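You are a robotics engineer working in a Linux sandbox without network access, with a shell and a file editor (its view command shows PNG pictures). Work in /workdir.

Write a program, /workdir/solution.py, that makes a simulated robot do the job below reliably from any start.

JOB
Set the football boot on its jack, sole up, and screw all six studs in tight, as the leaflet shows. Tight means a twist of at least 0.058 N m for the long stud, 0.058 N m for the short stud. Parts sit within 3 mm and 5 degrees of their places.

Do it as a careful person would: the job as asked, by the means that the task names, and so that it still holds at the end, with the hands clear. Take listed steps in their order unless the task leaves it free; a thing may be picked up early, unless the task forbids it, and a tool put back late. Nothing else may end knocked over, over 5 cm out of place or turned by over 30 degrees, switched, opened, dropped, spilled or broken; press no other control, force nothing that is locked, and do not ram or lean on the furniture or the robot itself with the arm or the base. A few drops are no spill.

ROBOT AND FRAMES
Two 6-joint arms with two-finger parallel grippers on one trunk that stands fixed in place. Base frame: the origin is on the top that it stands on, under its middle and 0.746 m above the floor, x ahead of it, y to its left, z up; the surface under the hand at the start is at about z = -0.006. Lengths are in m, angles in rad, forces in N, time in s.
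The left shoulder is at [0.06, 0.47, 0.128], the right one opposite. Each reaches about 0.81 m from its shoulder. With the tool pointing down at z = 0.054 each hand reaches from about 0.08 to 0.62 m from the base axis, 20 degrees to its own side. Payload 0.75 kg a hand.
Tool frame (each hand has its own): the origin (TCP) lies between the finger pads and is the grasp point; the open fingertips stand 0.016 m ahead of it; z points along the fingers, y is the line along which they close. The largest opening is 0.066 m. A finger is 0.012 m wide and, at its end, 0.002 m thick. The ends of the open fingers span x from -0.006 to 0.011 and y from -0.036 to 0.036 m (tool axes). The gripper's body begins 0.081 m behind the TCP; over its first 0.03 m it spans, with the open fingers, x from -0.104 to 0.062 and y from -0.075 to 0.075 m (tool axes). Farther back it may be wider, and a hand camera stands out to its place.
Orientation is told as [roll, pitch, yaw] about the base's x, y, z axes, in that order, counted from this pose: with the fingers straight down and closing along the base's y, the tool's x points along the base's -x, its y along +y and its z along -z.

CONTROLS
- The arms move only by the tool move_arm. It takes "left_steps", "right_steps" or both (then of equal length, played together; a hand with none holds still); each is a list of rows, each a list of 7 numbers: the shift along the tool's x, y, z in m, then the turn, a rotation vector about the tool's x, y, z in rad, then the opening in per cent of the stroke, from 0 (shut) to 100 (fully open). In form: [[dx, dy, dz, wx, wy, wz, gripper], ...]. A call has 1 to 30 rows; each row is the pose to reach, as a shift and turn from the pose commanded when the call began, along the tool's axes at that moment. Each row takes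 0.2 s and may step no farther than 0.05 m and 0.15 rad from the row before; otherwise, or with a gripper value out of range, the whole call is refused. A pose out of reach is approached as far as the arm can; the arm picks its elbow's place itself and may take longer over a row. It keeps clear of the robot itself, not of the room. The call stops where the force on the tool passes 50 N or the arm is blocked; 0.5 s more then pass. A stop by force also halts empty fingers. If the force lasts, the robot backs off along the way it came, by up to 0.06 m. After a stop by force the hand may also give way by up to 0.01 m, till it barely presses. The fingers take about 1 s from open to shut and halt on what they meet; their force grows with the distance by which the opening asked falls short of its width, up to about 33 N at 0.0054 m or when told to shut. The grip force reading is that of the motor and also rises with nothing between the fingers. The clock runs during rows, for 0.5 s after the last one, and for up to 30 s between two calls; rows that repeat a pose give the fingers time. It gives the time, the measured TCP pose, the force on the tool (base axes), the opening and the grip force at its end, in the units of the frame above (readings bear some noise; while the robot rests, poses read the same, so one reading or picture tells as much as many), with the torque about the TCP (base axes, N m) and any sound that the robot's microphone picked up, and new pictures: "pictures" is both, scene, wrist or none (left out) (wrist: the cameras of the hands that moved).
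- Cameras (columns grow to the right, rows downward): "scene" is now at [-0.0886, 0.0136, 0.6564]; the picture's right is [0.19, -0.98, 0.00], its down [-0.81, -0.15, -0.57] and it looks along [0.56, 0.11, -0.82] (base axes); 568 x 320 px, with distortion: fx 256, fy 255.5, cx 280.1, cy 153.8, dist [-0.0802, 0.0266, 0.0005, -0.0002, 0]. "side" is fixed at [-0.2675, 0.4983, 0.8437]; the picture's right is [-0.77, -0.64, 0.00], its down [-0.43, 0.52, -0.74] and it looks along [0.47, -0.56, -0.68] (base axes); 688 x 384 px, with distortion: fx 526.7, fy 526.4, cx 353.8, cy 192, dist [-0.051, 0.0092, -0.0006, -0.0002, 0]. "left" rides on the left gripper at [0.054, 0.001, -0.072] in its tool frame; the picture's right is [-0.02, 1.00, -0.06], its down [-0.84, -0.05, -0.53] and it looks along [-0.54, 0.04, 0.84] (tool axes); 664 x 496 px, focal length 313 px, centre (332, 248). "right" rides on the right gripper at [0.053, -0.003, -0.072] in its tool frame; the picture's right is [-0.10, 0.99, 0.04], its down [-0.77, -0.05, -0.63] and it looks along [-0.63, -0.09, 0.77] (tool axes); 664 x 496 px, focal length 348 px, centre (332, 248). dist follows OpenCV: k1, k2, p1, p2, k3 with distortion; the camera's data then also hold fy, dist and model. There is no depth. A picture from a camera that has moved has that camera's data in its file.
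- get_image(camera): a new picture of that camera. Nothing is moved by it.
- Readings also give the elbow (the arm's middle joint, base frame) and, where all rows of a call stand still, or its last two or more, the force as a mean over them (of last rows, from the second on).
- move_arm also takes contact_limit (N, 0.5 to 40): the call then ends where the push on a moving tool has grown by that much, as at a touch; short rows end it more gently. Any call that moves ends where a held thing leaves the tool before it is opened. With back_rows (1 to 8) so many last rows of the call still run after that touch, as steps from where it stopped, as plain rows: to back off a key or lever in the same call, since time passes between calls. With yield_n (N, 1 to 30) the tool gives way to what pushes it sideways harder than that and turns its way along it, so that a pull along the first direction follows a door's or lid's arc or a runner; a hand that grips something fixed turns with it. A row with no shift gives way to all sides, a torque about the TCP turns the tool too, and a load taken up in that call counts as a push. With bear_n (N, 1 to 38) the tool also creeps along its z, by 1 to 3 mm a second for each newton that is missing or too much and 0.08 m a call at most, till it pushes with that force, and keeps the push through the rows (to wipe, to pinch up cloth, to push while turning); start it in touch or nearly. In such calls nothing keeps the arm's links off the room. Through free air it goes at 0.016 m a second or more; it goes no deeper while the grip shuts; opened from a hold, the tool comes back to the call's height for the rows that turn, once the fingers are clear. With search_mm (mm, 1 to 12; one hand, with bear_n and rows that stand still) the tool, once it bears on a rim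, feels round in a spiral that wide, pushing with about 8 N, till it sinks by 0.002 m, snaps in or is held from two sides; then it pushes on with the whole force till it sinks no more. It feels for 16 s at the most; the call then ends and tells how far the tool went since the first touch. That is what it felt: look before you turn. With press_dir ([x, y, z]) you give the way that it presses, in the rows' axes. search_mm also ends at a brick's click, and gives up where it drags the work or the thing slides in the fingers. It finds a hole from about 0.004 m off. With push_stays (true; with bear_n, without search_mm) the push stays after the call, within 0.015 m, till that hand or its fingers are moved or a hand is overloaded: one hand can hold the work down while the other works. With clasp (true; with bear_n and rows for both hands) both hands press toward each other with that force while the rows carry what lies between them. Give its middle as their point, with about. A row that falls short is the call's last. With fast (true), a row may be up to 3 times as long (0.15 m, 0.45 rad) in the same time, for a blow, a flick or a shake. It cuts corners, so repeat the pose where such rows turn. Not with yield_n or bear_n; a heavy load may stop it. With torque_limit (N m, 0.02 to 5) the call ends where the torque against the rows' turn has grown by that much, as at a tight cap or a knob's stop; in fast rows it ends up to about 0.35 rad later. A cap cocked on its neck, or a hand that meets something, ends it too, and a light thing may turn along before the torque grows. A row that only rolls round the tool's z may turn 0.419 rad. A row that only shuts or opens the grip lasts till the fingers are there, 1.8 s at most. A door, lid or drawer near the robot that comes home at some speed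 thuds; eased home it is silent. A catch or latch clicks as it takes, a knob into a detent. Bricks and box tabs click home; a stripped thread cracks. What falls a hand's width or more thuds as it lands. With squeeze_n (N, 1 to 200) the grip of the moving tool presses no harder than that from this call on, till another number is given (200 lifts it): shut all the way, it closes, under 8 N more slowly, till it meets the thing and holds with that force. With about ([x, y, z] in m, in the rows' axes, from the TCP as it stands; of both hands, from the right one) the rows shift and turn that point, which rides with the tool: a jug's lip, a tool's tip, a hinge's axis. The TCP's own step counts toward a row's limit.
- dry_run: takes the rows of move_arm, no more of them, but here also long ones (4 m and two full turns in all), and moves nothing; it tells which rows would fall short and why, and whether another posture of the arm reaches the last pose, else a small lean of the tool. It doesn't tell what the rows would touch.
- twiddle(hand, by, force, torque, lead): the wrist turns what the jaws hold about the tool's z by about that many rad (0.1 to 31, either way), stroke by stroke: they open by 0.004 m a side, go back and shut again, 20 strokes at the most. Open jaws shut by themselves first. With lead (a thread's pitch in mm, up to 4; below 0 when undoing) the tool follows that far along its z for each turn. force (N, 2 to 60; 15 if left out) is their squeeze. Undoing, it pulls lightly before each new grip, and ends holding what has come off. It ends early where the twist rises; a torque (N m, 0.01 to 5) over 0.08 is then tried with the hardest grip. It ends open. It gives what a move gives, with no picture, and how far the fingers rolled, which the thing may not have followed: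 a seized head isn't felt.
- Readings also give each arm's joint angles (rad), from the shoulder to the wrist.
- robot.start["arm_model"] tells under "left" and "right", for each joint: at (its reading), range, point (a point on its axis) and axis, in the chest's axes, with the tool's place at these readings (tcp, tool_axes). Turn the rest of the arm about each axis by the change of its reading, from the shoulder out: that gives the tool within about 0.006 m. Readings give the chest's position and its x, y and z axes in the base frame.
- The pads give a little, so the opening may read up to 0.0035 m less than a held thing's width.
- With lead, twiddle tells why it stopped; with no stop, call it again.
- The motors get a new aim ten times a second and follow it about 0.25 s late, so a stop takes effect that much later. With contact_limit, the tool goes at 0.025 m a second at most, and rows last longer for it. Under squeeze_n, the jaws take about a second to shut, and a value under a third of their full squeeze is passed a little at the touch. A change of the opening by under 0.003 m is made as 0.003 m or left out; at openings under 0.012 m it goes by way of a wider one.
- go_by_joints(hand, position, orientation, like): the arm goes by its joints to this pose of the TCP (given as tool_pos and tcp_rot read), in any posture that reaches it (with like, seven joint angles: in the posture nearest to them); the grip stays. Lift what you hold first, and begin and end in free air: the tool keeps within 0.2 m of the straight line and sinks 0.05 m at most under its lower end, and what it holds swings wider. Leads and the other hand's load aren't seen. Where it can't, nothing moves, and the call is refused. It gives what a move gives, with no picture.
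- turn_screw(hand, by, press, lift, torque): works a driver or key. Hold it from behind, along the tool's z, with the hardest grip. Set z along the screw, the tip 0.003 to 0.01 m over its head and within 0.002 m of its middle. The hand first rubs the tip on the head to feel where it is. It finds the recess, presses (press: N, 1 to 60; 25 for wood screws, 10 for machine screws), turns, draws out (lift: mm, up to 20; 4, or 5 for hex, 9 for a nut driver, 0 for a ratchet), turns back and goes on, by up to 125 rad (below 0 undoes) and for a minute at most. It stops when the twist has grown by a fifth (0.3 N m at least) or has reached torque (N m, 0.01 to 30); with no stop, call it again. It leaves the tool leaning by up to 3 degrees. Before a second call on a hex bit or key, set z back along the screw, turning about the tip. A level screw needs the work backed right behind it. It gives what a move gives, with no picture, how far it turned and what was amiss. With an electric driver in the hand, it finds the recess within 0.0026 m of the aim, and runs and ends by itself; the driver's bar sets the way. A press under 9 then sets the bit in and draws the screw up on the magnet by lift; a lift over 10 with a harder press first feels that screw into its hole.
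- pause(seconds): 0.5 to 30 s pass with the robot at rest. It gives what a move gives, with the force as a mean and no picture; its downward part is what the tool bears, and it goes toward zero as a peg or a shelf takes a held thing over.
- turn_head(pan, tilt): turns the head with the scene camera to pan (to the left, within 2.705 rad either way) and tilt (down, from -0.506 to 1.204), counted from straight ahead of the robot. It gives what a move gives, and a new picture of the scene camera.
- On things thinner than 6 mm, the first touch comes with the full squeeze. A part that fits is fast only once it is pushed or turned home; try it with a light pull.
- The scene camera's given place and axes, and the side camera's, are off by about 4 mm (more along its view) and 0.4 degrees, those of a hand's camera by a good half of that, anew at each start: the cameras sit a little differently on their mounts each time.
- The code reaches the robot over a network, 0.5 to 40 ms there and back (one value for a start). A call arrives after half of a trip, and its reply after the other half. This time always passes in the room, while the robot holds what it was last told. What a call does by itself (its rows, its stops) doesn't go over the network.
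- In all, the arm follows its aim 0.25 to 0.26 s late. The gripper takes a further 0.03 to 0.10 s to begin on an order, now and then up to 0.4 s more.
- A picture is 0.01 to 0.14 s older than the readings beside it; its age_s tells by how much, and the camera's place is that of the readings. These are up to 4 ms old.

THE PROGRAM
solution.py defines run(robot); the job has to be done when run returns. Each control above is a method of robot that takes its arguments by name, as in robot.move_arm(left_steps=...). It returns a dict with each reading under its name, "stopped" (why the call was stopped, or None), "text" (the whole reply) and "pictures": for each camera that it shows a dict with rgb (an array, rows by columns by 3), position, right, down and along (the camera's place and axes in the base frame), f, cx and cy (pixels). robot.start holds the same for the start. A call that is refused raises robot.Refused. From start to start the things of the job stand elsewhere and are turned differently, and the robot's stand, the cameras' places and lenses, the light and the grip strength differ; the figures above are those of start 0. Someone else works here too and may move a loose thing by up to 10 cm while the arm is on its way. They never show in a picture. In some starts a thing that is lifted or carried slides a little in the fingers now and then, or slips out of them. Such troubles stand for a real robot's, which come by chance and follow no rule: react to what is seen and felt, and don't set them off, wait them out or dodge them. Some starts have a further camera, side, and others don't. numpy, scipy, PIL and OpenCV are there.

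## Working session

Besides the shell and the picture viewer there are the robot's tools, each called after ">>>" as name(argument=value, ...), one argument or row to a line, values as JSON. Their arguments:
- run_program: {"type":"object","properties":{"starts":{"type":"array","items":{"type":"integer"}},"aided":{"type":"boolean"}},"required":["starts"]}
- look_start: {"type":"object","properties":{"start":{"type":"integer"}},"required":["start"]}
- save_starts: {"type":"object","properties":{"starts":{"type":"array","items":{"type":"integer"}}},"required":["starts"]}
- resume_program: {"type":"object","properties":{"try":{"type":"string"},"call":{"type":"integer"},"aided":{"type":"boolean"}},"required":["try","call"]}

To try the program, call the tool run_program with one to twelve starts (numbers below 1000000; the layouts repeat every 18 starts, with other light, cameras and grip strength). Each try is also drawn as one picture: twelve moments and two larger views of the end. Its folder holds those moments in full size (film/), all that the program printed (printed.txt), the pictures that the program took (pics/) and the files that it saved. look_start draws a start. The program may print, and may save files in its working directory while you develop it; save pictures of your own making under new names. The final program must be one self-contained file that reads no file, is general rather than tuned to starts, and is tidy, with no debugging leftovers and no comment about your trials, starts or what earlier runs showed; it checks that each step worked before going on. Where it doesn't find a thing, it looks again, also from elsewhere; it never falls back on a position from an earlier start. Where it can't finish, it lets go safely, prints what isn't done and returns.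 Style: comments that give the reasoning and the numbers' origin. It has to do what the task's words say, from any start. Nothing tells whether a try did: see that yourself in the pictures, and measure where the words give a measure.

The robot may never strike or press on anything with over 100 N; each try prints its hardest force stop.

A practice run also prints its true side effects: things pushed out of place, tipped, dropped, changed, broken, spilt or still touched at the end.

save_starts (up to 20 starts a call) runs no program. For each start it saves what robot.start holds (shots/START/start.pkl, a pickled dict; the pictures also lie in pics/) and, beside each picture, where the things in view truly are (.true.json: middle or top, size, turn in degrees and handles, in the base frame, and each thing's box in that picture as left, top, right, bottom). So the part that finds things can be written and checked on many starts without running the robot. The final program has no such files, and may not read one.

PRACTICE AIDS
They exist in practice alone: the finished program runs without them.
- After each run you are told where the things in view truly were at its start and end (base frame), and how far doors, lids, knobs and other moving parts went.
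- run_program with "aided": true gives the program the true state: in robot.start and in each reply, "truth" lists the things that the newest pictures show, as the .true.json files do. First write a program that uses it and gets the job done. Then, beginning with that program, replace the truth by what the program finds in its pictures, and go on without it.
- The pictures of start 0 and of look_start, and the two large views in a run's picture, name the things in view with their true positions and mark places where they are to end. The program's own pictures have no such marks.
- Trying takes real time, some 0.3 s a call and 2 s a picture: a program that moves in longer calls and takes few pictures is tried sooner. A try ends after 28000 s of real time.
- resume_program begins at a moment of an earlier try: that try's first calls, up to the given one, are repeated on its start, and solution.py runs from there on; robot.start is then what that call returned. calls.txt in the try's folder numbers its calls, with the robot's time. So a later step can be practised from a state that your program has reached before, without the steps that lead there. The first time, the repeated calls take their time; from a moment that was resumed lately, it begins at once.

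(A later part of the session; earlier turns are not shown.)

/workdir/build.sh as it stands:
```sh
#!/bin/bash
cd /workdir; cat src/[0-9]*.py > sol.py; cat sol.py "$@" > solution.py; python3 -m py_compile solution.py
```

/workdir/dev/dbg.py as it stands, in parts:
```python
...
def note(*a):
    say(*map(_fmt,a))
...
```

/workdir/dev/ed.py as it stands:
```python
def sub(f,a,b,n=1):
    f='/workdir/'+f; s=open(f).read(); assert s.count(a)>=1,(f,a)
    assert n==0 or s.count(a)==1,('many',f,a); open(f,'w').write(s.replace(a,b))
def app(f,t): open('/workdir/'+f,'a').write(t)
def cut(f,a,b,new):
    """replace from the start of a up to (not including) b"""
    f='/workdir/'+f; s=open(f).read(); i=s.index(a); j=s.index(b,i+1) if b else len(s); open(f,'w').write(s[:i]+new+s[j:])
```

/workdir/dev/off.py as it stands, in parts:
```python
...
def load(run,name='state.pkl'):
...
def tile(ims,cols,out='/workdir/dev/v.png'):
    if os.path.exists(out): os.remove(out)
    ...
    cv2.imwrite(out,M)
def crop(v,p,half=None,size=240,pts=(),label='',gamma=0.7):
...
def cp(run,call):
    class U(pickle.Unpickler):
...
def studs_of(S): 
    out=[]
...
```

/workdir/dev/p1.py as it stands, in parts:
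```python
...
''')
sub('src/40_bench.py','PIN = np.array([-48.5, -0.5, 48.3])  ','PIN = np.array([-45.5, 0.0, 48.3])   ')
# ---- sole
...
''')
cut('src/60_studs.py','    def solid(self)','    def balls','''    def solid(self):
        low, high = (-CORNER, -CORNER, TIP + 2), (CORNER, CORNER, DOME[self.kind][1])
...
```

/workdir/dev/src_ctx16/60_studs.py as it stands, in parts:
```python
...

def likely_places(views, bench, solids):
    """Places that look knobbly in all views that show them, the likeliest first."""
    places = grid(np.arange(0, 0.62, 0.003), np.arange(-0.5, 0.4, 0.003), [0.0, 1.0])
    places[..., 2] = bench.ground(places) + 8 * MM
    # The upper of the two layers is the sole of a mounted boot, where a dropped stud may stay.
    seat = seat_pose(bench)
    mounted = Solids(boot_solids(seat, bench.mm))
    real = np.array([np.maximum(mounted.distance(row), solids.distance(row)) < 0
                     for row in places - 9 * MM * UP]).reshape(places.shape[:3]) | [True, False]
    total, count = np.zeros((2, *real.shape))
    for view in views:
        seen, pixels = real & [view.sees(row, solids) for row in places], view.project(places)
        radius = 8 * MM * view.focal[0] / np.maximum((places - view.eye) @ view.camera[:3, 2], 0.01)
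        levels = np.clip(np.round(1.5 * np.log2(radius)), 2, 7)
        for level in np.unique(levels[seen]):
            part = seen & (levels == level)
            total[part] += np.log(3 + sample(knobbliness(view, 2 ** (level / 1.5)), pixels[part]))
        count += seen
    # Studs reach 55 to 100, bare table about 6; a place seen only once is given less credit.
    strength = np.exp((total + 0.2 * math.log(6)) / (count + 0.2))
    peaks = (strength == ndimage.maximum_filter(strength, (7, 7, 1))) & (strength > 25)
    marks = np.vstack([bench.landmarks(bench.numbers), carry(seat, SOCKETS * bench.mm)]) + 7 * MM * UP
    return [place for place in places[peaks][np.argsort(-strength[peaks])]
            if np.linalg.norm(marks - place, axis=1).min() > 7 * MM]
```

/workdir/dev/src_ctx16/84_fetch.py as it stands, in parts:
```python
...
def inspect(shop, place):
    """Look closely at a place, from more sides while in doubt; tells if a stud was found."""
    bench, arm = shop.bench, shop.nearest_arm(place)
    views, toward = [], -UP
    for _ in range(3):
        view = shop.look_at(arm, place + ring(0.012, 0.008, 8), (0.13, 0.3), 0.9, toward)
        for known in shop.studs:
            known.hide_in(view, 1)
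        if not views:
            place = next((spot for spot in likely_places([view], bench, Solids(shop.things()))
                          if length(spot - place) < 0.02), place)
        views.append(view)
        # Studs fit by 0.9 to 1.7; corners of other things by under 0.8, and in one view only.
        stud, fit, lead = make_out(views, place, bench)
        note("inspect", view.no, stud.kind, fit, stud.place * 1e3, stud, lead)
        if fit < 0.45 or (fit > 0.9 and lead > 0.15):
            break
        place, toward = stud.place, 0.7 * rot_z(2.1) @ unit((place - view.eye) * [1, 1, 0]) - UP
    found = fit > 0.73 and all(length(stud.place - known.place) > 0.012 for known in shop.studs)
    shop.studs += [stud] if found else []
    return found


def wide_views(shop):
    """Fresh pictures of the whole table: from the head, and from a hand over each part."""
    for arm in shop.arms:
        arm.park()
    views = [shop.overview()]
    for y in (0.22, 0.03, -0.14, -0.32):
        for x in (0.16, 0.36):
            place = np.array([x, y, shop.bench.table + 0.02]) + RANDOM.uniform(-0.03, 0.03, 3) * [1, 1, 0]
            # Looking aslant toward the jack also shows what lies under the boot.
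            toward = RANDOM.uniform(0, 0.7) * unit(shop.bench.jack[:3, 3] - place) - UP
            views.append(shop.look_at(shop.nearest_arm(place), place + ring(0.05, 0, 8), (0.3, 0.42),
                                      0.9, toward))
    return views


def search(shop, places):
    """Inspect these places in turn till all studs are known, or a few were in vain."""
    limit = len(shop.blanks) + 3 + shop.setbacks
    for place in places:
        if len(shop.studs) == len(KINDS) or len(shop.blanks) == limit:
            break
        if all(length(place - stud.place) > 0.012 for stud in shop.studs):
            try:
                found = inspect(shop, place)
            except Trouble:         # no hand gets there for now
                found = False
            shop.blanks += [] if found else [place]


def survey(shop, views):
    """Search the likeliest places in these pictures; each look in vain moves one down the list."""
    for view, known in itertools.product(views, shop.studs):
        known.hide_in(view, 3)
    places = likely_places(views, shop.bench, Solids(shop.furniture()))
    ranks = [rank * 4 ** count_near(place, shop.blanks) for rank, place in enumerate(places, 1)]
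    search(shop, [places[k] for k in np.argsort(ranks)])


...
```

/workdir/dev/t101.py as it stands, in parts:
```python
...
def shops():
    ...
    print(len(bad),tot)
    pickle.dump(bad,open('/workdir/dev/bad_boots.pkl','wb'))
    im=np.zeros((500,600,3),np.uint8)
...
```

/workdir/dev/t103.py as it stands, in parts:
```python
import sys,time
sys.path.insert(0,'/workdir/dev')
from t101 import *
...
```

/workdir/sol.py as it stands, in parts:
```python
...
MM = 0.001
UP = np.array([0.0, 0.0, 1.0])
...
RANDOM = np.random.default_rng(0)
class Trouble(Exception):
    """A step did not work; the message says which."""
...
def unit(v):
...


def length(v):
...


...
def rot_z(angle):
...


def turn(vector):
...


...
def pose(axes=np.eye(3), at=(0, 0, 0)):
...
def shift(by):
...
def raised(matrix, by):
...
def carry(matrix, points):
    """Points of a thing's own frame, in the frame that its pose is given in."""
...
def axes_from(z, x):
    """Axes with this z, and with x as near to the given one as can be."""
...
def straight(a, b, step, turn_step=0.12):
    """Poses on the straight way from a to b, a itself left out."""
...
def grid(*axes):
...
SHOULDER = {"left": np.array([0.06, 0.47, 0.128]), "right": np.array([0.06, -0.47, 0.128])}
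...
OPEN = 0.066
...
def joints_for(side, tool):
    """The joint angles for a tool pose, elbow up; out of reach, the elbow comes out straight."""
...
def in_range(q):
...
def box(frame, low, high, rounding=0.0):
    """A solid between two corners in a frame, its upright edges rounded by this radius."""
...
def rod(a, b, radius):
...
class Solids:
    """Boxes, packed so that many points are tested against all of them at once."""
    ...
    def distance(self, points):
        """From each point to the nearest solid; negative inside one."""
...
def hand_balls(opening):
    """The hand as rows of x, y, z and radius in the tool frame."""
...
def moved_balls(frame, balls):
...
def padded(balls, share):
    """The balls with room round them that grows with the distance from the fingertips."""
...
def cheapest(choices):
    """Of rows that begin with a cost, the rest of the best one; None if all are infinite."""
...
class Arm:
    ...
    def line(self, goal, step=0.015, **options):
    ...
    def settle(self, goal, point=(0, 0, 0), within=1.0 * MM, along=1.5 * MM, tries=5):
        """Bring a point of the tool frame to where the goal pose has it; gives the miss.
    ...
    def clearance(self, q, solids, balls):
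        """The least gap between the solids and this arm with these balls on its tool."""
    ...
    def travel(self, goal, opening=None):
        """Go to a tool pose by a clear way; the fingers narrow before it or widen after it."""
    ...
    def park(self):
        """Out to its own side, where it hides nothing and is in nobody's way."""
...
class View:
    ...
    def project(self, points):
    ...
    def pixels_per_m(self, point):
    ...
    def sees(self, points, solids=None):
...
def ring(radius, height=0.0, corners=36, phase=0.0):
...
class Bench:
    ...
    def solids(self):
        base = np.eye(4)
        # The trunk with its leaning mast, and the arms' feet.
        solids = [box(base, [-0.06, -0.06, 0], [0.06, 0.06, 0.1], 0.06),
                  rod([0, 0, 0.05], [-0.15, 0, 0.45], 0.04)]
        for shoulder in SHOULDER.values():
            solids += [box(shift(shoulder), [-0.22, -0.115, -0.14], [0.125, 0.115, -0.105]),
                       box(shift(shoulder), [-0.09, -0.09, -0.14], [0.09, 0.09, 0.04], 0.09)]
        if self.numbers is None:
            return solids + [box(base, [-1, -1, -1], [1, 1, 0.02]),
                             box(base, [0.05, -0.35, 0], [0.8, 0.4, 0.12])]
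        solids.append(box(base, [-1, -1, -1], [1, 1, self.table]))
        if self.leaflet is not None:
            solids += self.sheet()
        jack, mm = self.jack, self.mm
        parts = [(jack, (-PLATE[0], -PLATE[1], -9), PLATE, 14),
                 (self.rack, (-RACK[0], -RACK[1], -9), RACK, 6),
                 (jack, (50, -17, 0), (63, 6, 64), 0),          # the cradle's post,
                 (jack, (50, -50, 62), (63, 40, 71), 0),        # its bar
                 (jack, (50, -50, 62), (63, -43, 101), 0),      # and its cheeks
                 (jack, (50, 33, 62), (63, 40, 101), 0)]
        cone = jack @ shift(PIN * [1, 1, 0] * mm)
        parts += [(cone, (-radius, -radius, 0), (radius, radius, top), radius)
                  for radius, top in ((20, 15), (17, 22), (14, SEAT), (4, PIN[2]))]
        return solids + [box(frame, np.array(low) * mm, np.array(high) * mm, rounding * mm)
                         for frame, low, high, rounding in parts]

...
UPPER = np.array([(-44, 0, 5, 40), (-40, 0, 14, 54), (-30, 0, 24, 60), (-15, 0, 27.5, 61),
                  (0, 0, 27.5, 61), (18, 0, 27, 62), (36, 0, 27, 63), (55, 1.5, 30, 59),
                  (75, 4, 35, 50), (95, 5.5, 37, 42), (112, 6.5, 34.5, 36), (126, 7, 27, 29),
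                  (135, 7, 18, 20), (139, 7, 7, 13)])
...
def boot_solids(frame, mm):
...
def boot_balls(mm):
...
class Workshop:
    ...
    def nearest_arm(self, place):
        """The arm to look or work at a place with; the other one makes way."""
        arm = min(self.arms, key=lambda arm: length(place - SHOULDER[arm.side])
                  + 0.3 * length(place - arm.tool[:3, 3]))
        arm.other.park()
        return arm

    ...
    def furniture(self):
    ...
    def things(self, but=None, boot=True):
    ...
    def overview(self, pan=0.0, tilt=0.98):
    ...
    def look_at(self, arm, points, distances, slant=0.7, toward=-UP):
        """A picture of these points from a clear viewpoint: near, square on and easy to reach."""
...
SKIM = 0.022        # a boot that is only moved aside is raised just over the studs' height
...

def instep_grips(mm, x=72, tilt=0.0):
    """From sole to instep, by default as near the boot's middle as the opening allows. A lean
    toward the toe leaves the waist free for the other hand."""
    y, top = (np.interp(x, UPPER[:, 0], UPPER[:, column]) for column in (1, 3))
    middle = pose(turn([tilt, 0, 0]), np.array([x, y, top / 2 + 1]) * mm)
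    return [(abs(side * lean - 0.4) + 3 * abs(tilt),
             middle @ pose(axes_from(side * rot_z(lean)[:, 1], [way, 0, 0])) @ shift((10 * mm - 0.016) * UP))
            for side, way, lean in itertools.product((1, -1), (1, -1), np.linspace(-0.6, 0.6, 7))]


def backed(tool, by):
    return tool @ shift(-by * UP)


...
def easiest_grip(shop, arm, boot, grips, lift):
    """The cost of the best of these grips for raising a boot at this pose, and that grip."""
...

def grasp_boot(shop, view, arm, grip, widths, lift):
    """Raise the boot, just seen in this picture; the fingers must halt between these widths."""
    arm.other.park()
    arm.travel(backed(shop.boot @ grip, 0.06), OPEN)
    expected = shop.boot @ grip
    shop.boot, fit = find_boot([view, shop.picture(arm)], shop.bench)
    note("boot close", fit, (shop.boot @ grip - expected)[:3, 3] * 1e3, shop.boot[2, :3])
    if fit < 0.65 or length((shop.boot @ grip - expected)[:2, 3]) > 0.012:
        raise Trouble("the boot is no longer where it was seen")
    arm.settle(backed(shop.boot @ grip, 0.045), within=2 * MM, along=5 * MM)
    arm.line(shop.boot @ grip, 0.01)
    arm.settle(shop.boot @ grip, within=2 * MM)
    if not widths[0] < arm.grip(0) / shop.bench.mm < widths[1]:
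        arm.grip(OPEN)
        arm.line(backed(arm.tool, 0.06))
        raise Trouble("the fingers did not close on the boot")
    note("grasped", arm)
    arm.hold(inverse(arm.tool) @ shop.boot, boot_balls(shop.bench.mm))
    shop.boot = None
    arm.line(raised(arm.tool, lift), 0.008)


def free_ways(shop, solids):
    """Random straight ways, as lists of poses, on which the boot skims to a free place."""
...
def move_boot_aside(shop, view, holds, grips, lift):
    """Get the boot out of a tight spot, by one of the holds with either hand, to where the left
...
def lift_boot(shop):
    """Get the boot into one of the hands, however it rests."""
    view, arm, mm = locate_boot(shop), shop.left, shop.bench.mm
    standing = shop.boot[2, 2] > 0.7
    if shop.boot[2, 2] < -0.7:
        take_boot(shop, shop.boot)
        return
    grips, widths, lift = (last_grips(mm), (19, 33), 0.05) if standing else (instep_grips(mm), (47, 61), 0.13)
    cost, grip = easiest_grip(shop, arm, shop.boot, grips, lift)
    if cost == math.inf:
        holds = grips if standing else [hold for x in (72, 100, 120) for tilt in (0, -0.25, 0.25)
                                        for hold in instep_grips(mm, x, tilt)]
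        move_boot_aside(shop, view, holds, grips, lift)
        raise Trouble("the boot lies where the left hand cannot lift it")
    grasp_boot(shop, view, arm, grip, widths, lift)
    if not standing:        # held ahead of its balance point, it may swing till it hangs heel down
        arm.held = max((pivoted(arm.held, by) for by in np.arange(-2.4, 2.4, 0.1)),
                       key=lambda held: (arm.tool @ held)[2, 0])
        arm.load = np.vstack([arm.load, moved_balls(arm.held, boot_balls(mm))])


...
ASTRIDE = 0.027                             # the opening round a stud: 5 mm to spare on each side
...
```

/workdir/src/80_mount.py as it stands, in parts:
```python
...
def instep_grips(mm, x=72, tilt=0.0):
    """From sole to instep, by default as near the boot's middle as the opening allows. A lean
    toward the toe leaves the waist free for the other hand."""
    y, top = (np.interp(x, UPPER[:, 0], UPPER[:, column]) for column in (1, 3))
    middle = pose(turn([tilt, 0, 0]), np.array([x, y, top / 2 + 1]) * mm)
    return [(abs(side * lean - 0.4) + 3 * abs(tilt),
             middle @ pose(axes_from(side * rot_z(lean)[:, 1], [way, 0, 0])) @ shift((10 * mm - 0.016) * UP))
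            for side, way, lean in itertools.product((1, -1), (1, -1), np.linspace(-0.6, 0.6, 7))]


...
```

```bash
cd /workdir && sed -n '/^def fetch_stud/,/^def fit_stud/p' src/86_screw.py; cat > /tmp/ed5.py <<'E'
import sys; sys.path.insert(0,'/workdir/dev')
from ed import *
sub('src/80_mount.py','''    return [(abs(side * lean - 0.4) + 3 * abs(tilt),
''','''    return [(abs(side * lean - 0.4) + 3 * abs(tilt) + (x - 72) / 30,
''')
sub('src/60_studs.py','''def likely_places(views, bench, solids):
    """Places that look knobbly in all views that show them, the likeliest first."""
    places = grid(np.arange(0, 0.62, 0.003), np.arange(-0.5, 0.4, 0.003), [0.0, 1.0])
''','''def likely_places(views, bench, solids, low, high):
    """Places between two corners that look knobbly in all views that show them, likeliest first."""
    places = grid(np.arange(low[0], high[0], 0.003), np.arange(low[1], high[1], 0.003), [0.0, 1.0])
''')
f='src/84_fetch.py'
sub(f,'''            place = next((spot for spot in likely_places([view], bench, Solids(shop.things()))
                          if length(spot - place) < 0.02), place)
''','''            spots = likely_places([view], bench, Solids(shop.things()), place - 0.06, place + 0.06)
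            place = next((spot for spot in spots if length(spot - place) < 0.02), place)
''')
cut(f,'def wide_views(','def search(','''def search_area(shop):
    """The corners of the table's middle; after two setbacks, of all that the hands can reach."""
    return ((0, -0.5), (0.62, 0.4)) if shop.setbacks < 2 else ((-0.05, -0.62), (0.7, 0.62))


def wide_views(shop):
    """Fresh pictures of the search area: from the head, and from a hand over each part."""
    for arm in shop.arms:
        arm.park()
    views, (low, high) = [shop.overview()], np.array(search_area(shop))
    parts = [(x, y) for y in (0.22, 0.03, -0.14, -0.32) for x in (0.16, 0.36)]
    for part in [(0.48, 0.45), *parts, (0.48, -0.45)]:
        if np.all(low + 0.1 < part) and np.all(part < high - 0.1):
            place = np.r_[part + RANDOM.uniform(-0.03, 0.03, 2), shop.bench.table + 0.02]
            # Looking aslant toward the jack also shows what lies under the boot.
            toward = RANDOM.uniform(0, 0.7) * (part in parts) * unit(shop.bench.jack[:3, 3] - place) - UP
            views.append(shop.look_at(shop.nearest_arm(place), place + ring(0.05, 0, 8), (0.3, 0.42),
                                      0.9, toward))
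    return views


''')
sub(f,'likely_places(views, shop.bench, Solids(shop.furniture()))','likely_places(views, shop.bench, Solids(shop.furniture()), *search_area(shop))')
E
python3 /tmp/ed5.py && cat > dev/e70.py <<'E'

_run2=run
def run(robot):
    class R:
        Refused=robot.Refused
        start=dict(robot.start,pictures={s:robot.get_image(camera=s)['pictures'][s] for s in ('left','right')})
        def __getattr__(s,n): return getattr(robot,n)
    _run2(R())
E
./build.sh dev/dbg.py dev/e70.py; rm -f dev/v.png; python3 dev/m.py dev/v.png 4 0.5 $(for i in 0 1 2 3 4 5 6 7 8 9 10 11 12 13 14 15 16 17; do ls shots/$i/pics/000_side.png 2>/dev/null || ls shots/$i/pics/000_scene.png; done)
```

```text
def fetch_stud(shop, kind):
    """Stand one more stud of this kind in its socket, or at least bring one nearer to that."""
    loose = [stud for stud in shop.studs if stud.kind == kind and stud.socket is None]
    empty = [socket for socket, wanted in enumerate(KINDS)
             if wanted == kind and all(stud.socket != socket for stud in shop.studs)]
    plan = cheapest(plan for stud in loose if count_near(stud.place, shop.misses) % 4 < 2
                    for plan in direct_plans(shop, stud, empty))
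    if plan:
        stud, arm, grip, socket = plan
        note("plan", arm.side, socket, "slant", math.degrees(math.acos(-grip[2, 2])))
        pick_stud(shop, stud, arm, grip)
        start_stud(shop, arm, socket)
    elif not any(move_stud(shop, stud) for stud in loose):
        for stud in loose:      # what seems out of all reach may have been seen wrongly
            shop.lose(stud)
        find_missing(shop)
        for socket in empty:
            if all(stud.tight for stud in shop.studs if stud.kind == kind):     # none was found
                look_in_socket(shop, socket)


def fit_stud(shop, kind):
```

View /workdir/dev/v.png

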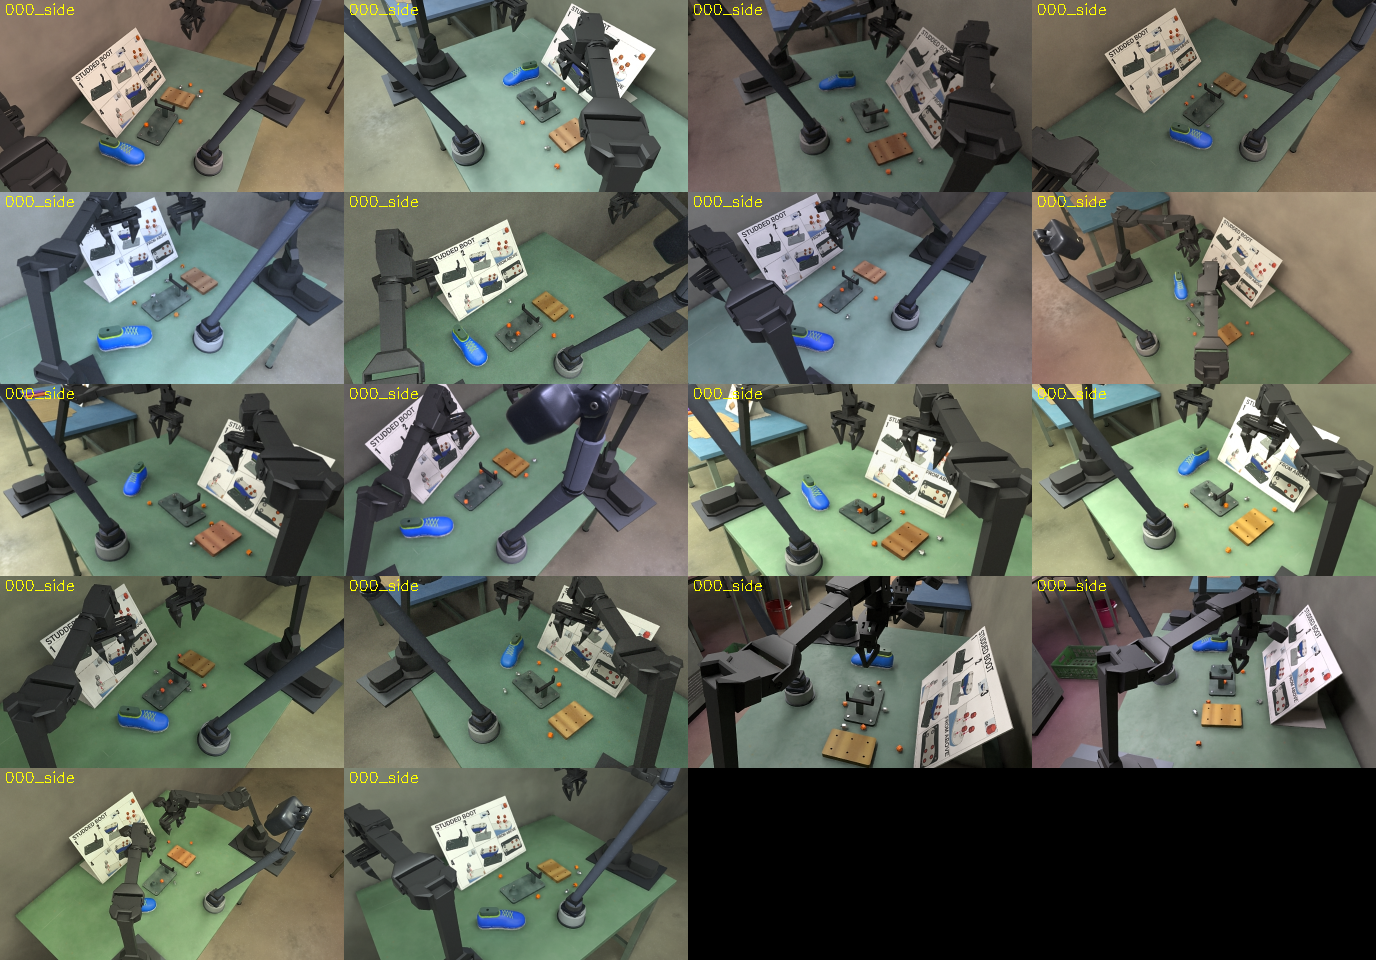

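>>> resume_program(
  try="091_start315",
  call=156,
)

```text
start 315: the program ran to its end; ended at 603 s after 75 calls; force stops 0; side effects: none; picture: runs/092_start315/film.png
truly, at the start (base frame, m): football boot middle [0.226, 0.215, 0.039], turned -118.0 degrees; long stud middle [0.277, -0.036, 0.016], turned 35.0 degrees; long stud middle [0.282, -0.301, 0.006], turned 55.0 degrees; short stud middle [0.344, -0.071, 0.016], turned 7.0 degrees; short stud middle [0.315, -0.12, 0.006], turned -107.0 degrees; short stud middle [0.247, 0.047, 0.016], turned 64.0 degrees; short stud middle [0.234, -0.223, 0.006], turned 134.0 degrees; leaflet middle [0.524, 0.059, 0.132], turned -60.0 degrees
truly, at the end (base frame, m): football boot middle [0.108, 0.013, 0.028], turned 119.0 degrees; long stud middle [0.17, -0.109, 0.006], turned 119.0 degrees; long stud middle [0.282, -0.301, 0.006], turned 55.0 degrees; short stud middle [0.394, -0.063, 0.006], turned -61.0 degrees; short stud middle [0.422, -0.112, 0.006], turned -61.0 degrees; short stud middle [0.148, 0.115, 0.006], turned 148.0 degrees; short stud middle [0.234, -0.223, 0.006], turned 134.0 degrees
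Not done, because the boot lies where the fingers cannot get round it: the boot is not on its jack, and 6 studs are not tight.
```

```bash
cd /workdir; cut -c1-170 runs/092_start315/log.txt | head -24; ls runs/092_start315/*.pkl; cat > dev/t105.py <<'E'
import sys,time,collections
sys.path.insert(0,'/workdir/dev')
from off import *
w,V,S=load('092_start315'); w.studs=studs_of(S['studs']); mm=w.bench.mm
print(w.boot, w.bench.table, carry(w.boot,np.array([47.3,5.5,40])*mm))
solids=Solids(w.things(boot=False))
holds=[hold for x in (72, 100, 120) for tilt in (0, -0.25, 0.25) for hold in instep_grips(mm, x, tilt)]
print(collections.Counter(a.side for h in holds for a in w.arms if easiest_grip(w,a,w.boot,[h],SKIM)[0]<99))
print(len(list(free_ways(w,solids))), solids.distance(carry(raised(w.boot,SKIM),boot_balls(mm)[:,:3])).min())
hand=padded(hand_balls(OPEN),.1)
best=sorted(((a.clearance(joints_for(a.side,w.boot@h),solids,hand),a.side,h[0,3],in_range(joints_for(a.side,w.boot@h))) for _,h in holds for a in w.arms if (w.boot@h)[2,2]<0),reverse=True)
print(best[:6])
v=V[-1]; im=v.rgb[...,::-1].copy()
for P,c in ((np.vstack([ring(.06,z) for z in (0,.05,.1)]),(0,255,255)),(carry(w.boot,boot_balls(mm)[:,:3]),(255,0,255))):
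    for u in v.project(P): cv2.circle(im,(int(u[0]),int(u[1])),1,c,-1)
tile([im,cv2.resize(cv2.imread('/workdir/shots/11/pics/000_side.png')[150:384,130:400],None,fx=2.1,fy=2.1)],2)
E
python3 dev/t105.py
```

```text
  36  337 inspect 15 short 1.507 [143.69 115.11   7.74] est y148 t89 | truth None 0.468
  39  346 inspect 16 long 1.484 [ 170.7  -109.11    7.74] est y119 t89 | truth None 0.814
  41  352 inspect 17 short 1.614 [ 422.42 -110.14    7.74] est y-59 t89 | truth None 0.646
  43  355 inspect 18 short 1.825 [394.12 -61.6    7.74] est y-60 t89 | truth None 0.840
  45  359 inspect 19 long 1.168 [ 283.05 -300.32    7.74] est y55 t89 | truth None 0.445
  47  363 inspect 20 short 1.323 [ 233.41 -220.86    7.74] est y135 t89 | truth None 0.376
  47  363 checkpoint 47 surveyed
  47  366 checkpoint 47 cleared
  49  373 boot 0.952 0.015 [-0.01  0.98 -0.21]
  49  375 TROUBLE the boot lies where the fingers cannot get round it
  51  381 boot 0.925 0.020 [ 0.15  0.98 -0.09]
  51  382 TROUBLE the boot lies where the fingers cannot get round it
  53  389 boot 0.949 0.014 [ 0.2   0.96 -0.18]
  53  390 TROUBLE the boot lies where the fingers cannot get round it
  55  396 boot 0.953 0.007 [-0.01  0.97 -0.23]
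  55  398 TROUBLE the boot lies where the fingers cannot get round it
  57  405 boot 0.939 0.022 [-0.05  1.   -0.01]
  57  406 TROUBLE the boot lies where the fingers cannot get round it
  59  412 boot 0.930 0.003 [ 0.21  0.97 -0.07]
  59  414 TROUBLE the boot lies where the fingers cannot get round it
  61  420 boot 0.945 0.006 [ 0.03  1.   -0.06]
  61  421 TROUBLE the boot lies where the fingers cannot get round it
  63  427 boot 0.920 0.012 [ 0.3   0.95 -0.05]
  63  428 TROUBLE the boot lies where the fingers cannot get round it
runs/092_start315/cp47.pkl
runs/092_start315/state.pkl
[[-0.41  0.2   0.89  0.09]
 [ 0.88 -0.16  0.44 -0.05]
 [ 0.23  0.97 -0.11  0.02]
 [ 0.    0.    0.    1.  ]] 0.0004618683208940491 [0.11 0.01 0.03]
Counter()
358 0.003496026566961019
[(-0.005103872736989087, 'left', np.float64(0.06738432765155217), False), (-0.005103872736989205, 'right', np.float64(0.06738432765155217), True), (-0.006289350305048326, 'right', np.float64(0.06846338050791692), True), (-0.006289350305048423, 'left', np.float64(0.06846338050791692), False), (-0.006358024015640319, 'right', np.float64(0.06846338050791692), True), (-0.00635802401564043, 'left', np.float64(0.06846338050791692), True)]
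```

View /workdir/dev/v.png

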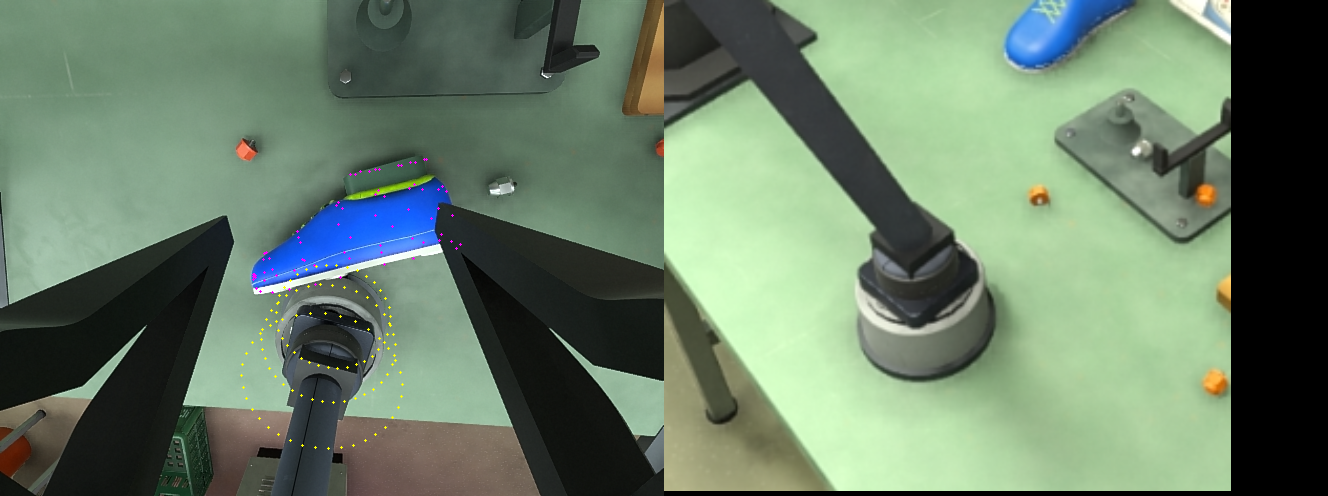

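```bash
cd /workdir && cat > /tmp/ed6.py <<'E'
import sys; sys.path.insert(0,'/workdir/dev')
from ed import *
f='src/80_mount.py'
cut(f,'def instep_grips(','def backed(','''def flank_grips(place, leans, tilt, mm):
    """Tool poses in the boot's frame that come from either flank and close from sole to upper
    at this place; each comes with its lean toward the toe."""
    middle = pose(turn([tilt, 0, 0]), np.array(place) * mm)
    return [(lean, middle @ pose(axes_from(side * rot_z(side * lean)[:, 1], [way, 0, 0]))
             @ shift((10 * mm - 0.016) * UP))
            for side, way, lean in itertools.product((1, -1), (1, -1), leans)]


def instep_grips(mm):
    """As near the boot's middle as the opening allows. A lean toward the toe leaves the waist
    free for the other hand."""
    return [(abs(lean - 0.4), grip)
            for lean, grip in flank_grips([72, 3, 27], np.linspace(-0.6, 0.6, 7), 0, mm)]


def forefoot_holds(mm):
    """Random grips that are only good enough to move the boot a little; each open finger passes
    it by 6 mm at least."""
    for x, part, lean, tilt in RANDOM.uniform([72, 0, -0.9, -0.35], [120, 1, 0.9, 0.35], (500, 4)):
        y, top = (np.interp(x, UPPER[:, 0], UPPER[:, column]) for column in (1, 3))
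        for _, grip in flank_grips([x, y, 27 + part * (top - 54)], [lean], tilt, mm):
            yield (x - 72) / 30 + abs(lean) + 3 * abs(tilt), grip


''')
cut(f,'''        holds = grips if standing''','''        raise Trouble("the boot lies where the left''','''        move_boot_aside(shop, view, grips if standing else forefoot_holds(mm), grips, lift)
''')
E
python3 /tmp/ed6.py && cat src/[0-9]*.py > sol.py && python3 - <<'E'
import sys; sys.path.insert(0,'/workdir'); sys.path.insert(0,'/workdir/dev')
import sol,clean_091 as old,numpy as np
a=sol.instep_grips(.001); b=old.instep_grips(.001)
print(len(a),len(b),max(min(np.abs(g-h).max()+abs(c-d) for d,h in b) for c,g in a))
E
sed -i 's/^holds=.*/holds=list(forefoot_holds(mm))/' dev/t105.py; sed -i 's/^    holds=\[hold.*/    holds=forefoot_holds(mm)/' dev/t103.py; cat >> dev/t105.py <<'E'
def stop(*a): raise KeyError(a)
sol.note=stop
for p in S['pics'][-7:]:
    w.boot=p['boot']; t=time.time()
    try: move_boot_aside(w,None,forefoot_holds(mm),instep_grips(mm),.13)
    except KeyError as e: print(e.args[0][:6],round(time.time()-t))
    except Trouble: print('none')
E
python3 dev/t105.py | cut -c1-200 | tail -n +5
```

```text
28 28 2.220446049250313e-16
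Counter()
362 0.003496026566961019
[(-0.005509588100187332, 'right', np.float64(0.06810423390666104), True), (-0.0055095881001873456, 'left', np.float64(0.06810423390666104), True), (-0.005746457482948084, 'right', np.float64(0.0681042
none
none
none
none
none
none
none
```

```bash
cd /workdir && cat > dev/t106.py <<'E'
import sys
sys.path.insert(0,'/workdir/dev')
from off import *
ims=[]
R=eval(sys.argv[1])
for run in ('092_start315','090_start7','090_start17'):
    w,V,S=load(run)
    c=np.array([0,0,.05]); 
    good=[v for v in V if v.arm and v.sees(c+ring(.055,0,8)).mean()>.8]
    good.sort(key=lambda v:-abs(unit(v.eye-c)[2])*-1)
    for v in good[:3]:
        ims.append(crop(v,c,half=0.1*v.pixels_per_m(c),size=400,pts=[np.vstack([ring(r,z,120) for r,z in R[:2]]),np.vstack([ring(r,z,120) for r,z in R[2:]])],label=str(np.round(v.eye,2))))
    del V
tile(ims,3)
E
python3 dev/t106.py "[(.052,0),(.052,.055),(.04,.055),(.04,.105)]"
```

```text
(no output)
```

View /workdir/dev/v.png

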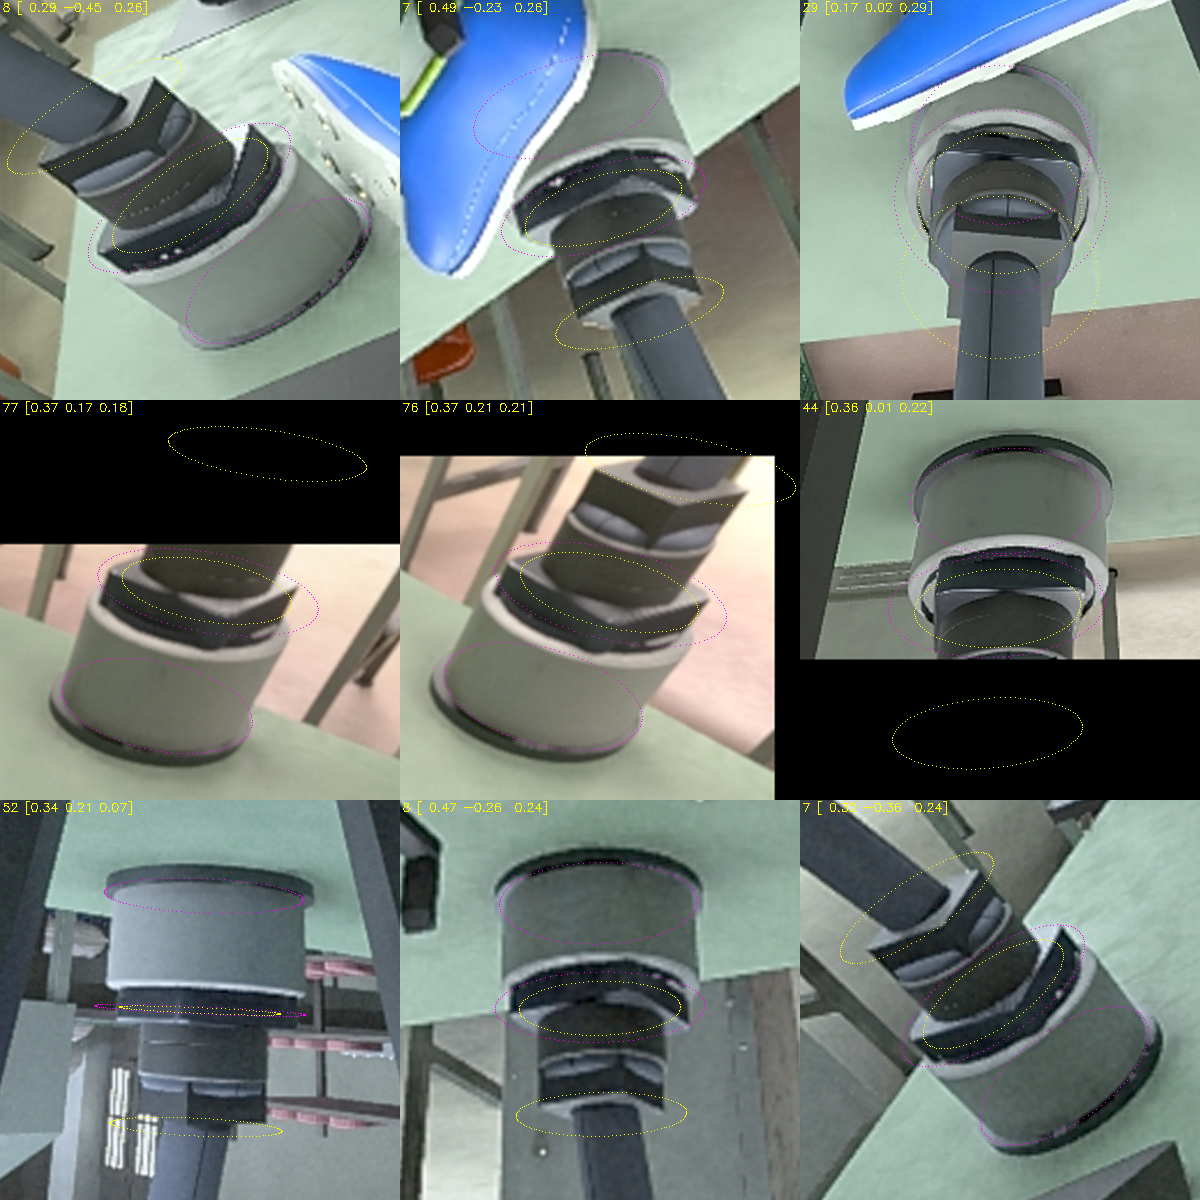

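```bash
cd /workdir; python3 - <<'E'
import sys; sys.path.insert(0,'/workdir/dev')
from ed import *
sub('src/40_bench.py','''        # The trunk with its leaning mast, and the arms' feet.
        solids = [box(base, [-0.06, -0.06, 0], [0.06, 0.06, 0.1], 0.06),
''','''        # The trunk's two steps and its leaning mast, with 8 mm to spare, and the arms' feet.
        solids = [rod(-0.02 * UP, 0.06 * UP, 0.06), rod(0.06 * UP, 0.105 * UP, 0.044),
''')
E
cat src/[0-9]*.py > sol.py; timeout 500 python3 dev/t105.py | cut -c1-200 | tail -n +5
```

```text
Counter()
362 0.0034960265669610052
[(-0.003689151036535165, 'left', np.float64(0.10832539703994395), True), (-0.0036891510365353384, 'right', np.float64(0.10832539703994395), True), (-0.005087178741992791, 'right', np.float64(0.1145732
none
none
none
none
('aside', 'right', array([115.21,  12.35,  27.76]), array([23.87, 10.05, 14.62]), array([ 0. , -0. , -0.1]), np.float64(3.026129600606282)) 9
none
none
```

```bash
cd /workdir && cp src/80_mount.py dev/80_mount_holds.py && cp dev/src_ctx16/80_mount.py src/80_mount.py && cp dev/src_ctx16/40_bench.py src/40_bench.py && cat > /tmp/ed7.py <<'E'
import sys; sys.path.insert(0,'/workdir/dev')
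from ed import *
f='src/80_mount.py'
cut(f,'def grasp_boot(','    arm.other.park()\n    arm.travel(backed(shop.boot @ grip, 0.06), OPEN)','''def easiest_grip(shop, boot, grips, lift):
    """The cost of the left hand's best grip for lifting a boot at this pose, and that grip."""
    solids, balls = Solids(shop.things(boot=False)), padded(hand_balls(OPEN), 0.1)
    return min(((lean + shop.left.effort([boot @ grip, backed(boot @ grip, 0.06),
                                          raised(boot @ grip, lift + 0.01)], solids, balls), grip)
                for lean, grip in grips), key=itemgetter(0))


def boot_slides(shop, grips, lift):
    """Rows of cost, way and distance on which the boot is free to slide: best to where the left
    hand can lift it, failing that toward this hand."""
    bench, fixed = shop.bench, Solids(shop.bench.solids())
    outside = np.maximum(carry(shop.boot, boot_balls(bench.mm)[:, :3]), [-1, -1, bench.table + 0.008])
    for way, far in itertools.product(ring(1), (0.04, 0.07, 0.1)):
        gaps = [fixed.distance(outside + by * way).min() for by in np.linspace(0, far, 8)]
        if min(gaps) > min(gaps[0], 0.006) - 3 * MM:
            # A push gets it to within about 15 mm of the aim.
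            ends = [shift(far * way + off) @ shop.boot for off in ring(0.015, 0, 4)]
            costs = [min(easiest_grip(shop, end, grips, lift)[0], 20 * length(end[:3, 3] - SHOULDER["left"]) + 5)
                     for end in ends]
            yield np.mean(costs) + 20 * far, way, far


def boot_pushes(shop, slides):
    """Rows of cost, arm, and first and last tool pose: random ways to push the boot so, with both
    fingers, on a line through its middle and just above the studs' height."""
    bench, hand = shop.bench, hand_balls(ASTRIDE)
    own, others = Solids(boot_solids(shop.boot, bench.mm)), Solids(shop.things(boot=False))
    middle = np.r_[carry(shop.boot, np.array([45, 0, 30]) * bench.mm)[:2], bench.table + 0.022]
    for cost, way, far in slides:
        for lean, sign in RANDOM.uniform([0, -1], [0.9, 1], (12, 2)):
            axes = turn(lean ** 2 * RANDOM.choice(ring(1))) @ axes_from(-UP, sign * way)
            tool = pose(axes, middle) @ shift([-0.003, 0, -0.016])
            balls = moved_balls(tool, hand)
            touch = next((by for by in np.arange(-0.2, 0, 0.005)
                          if np.any(own.distance(balls[:, :3] + by * way) < balls[:, 3])), 0)
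            start, end = (shift((touch + by) * way) @ tool for by in (-0.02, far))
            for arm in shop.arms:
                effort = arm.effort([start, backed(end, 0.06)] + straight(start, end, 0.01), others,
                                    padded(hand, 0.1))
                yield cost + 2 * lean ** 2 + effort, arm, start, end, far * way


def push_boot(shop, grips, lift):
    """Push a boot that has fallen beside something, or out of reach, into the open."""
    choice = cheapest(boot_pushes(shop, boot_slides(shop, grips, lift)))
    if choice:
        arm, start, end, by = choice
        note("push boot", arm.side, by * 1e3, start[:3, 2], start[:3, 3])
        arm.other.park()
        arm.travel(start, ASTRIDE)
        arm.settle(start, within=3 * MM, along=3 * MM)
        shop.boot = shift(by) @ shop.boot
        try:        # it slides under a newton or two; the rest of the limit is the joints' friction
            arm.line(end, 0.005, contact_limit=25)
        finally:
            arm.line(backed(shift(-0.01 * unit(by)) @ arm.tool, 0.06), 0.01)


def grasp_boot(shop, view, grips, width, lift):
    """Lift the boot, just seen in this picture, by the left hand's easiest of these grips."""
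    arm, (cost, grip) = shop.left, easiest_grip(shop, shop.boot, grips, lift)
    if cost == math.inf:
        push_boot(shop, grips, lift)
        raise Trouble("the boot lies where the fingers cannot get round it")
''')
E
python3 /tmp/ed7.py && cat src/[0-9]*.py > sol.py && cat > dev/t107.py <<'E'
import sys,time
sys.path.insert(0,'/workdir/dev')
from t101 import *
bad=pickle.load(open('/workdir/dev/bad_boots.pkl','rb'))[::2]
W=dict(shops()); ok=0; T=[]; ims=[]
W[315]=cp('092_start315',47); S=pickle.load(open('/workdir/runs/092_start315/state.pkl','rb'))
bad+=[(315,p['boot']) for p in S['pics'][-9:]]
def stop(*a): raise KeyError(a)
sol.note=stop
for n,B in bad:
    w=W[n]; w.boot=B; mm=w.bench.mm; t=time.time(); c=None
    try: push_boot(w,instep_grips(mm),.13)
    except KeyError as e: c=e.args[0]
    T.append(time.time()-t); ok+=c is not None
    im=np.zeros((150,200,3),np.uint8); S=Solids(w.things(boot=False))
    g=grid(np.arange(150),np.arange(200)); P=np.dstack([(139-g[...,0])*.004,(100-g[...,1])*.004,0*g[...,0]+max(w.bench.table+.006,.0005)])
    im[(S.distance(P.reshape(-1,3))<0).reshape(150,200)]=90
    f=lambda p:(int(100-p[1]*250),int(139-p[0]*250))
    for b,col in ((B,(255,120,0)),)+(((shift(c[2]/1e3)@B,(0,255,0)),) if c else ()):
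        cv2.polylines(im,[cv2.convexHull(np.array([f(p) for p in carry(b,boot_balls(mm)[:,:3])]))],1,col)
    if c: cv2.circle(im,f(c[4]),3,(0,0,255),-1)
    cv2.putText(im,'%d %s'%(n,c[1]+' %.1f'%easiest_grip(w,shift(c[2]/1e3)@B,instep_grips(mm),.13)[0] if c else 'NONE'),(2,12),0,.45,(0,255,255)); ims.append(im)
print(ok,len(T),np.round(T)); tile(ims,7)
E
time timeout 560 python3 dev/t107.py
```

```text
49 49 [3. 2. 1. 2. 3. 4. 4. 4. 2. 3. 3. 3. 1. 4. 1. 4. 1. 3. 1. 0. 2. 3. 3. 1. 1. 4. 5. 1. 5. 1. 2. 1. 2. 3. 2. 2. 2. 1. 2. 2. 4. 4. 2. 2. 3. 2. 2. 2. 2.]
real	2m2.057s
user	1m58.758s
sys	0m1.331s
```

View /workdir/dev/v.png

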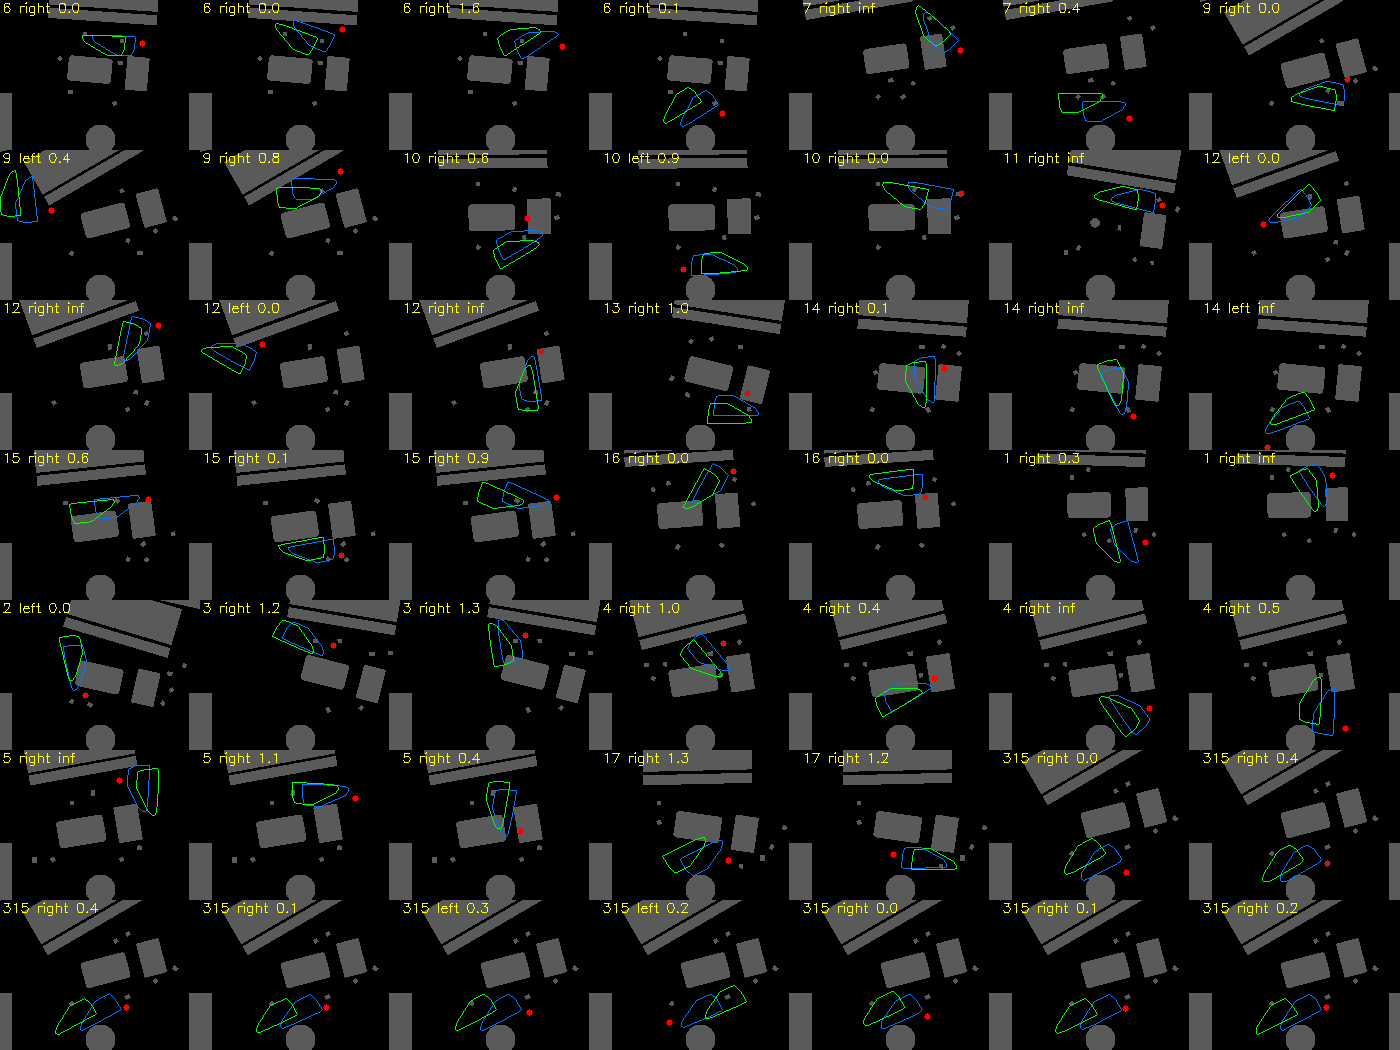

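```bash
cd /workdir && ./build.sh dev/dbg.py dev/e70.py
```

```text
(no output)
```

>>> resume_program(
  try="091_start315",
  call=156,
)

```text
start 315: the program ran to its end; ended at 1756 s after 873 calls; force stops 0; side effects: none; picture: runs/093_start315/film.png
truly, at the start (base frame, m): football boot middle [0.226, 0.215, 0.039], turned -118.0 degrees; long stud middle [0.277, -0.036, 0.016], turned 35.0 degrees; long stud middle [0.282, -0.301, 0.006], turned 55.0 degrees; short stud middle [0.344, -0.071, 0.016], turned 7.0 degrees; short stud middle [0.315, -0.12, 0.006], turned -107.0 degrees; short stud middle [0.247, 0.047, 0.016], turned 64.0 degrees; short stud middle [0.234, -0.223, 0.006], turned 134.0 degrees; leaflet middle [0.524, 0.059, 0.132], turned -60.0 degrees
truly, at the end (base frame, m): football boot middle [0.274, -0.023, 0.069], turned -78.0 degrees; long stud middle [0.248, 0.036, 0.115], turned 172.0 degrees; long stud middle [0.281, 0.044, 0.115], turned 90.0 degrees; short stud middle [0.265, -0.086, 0.112], turned 87.0 degrees; short stud middle [0.259, -0.042, 0.113], turned -36.0 degrees; short stud middle [0.299, -0.033, 0.113], turned -142.0 degrees; short stud middle [0.305, -0.077, 0.112], turned 104.0 degrees
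Done: the boot sits on its jack and all six studs are tight.
```

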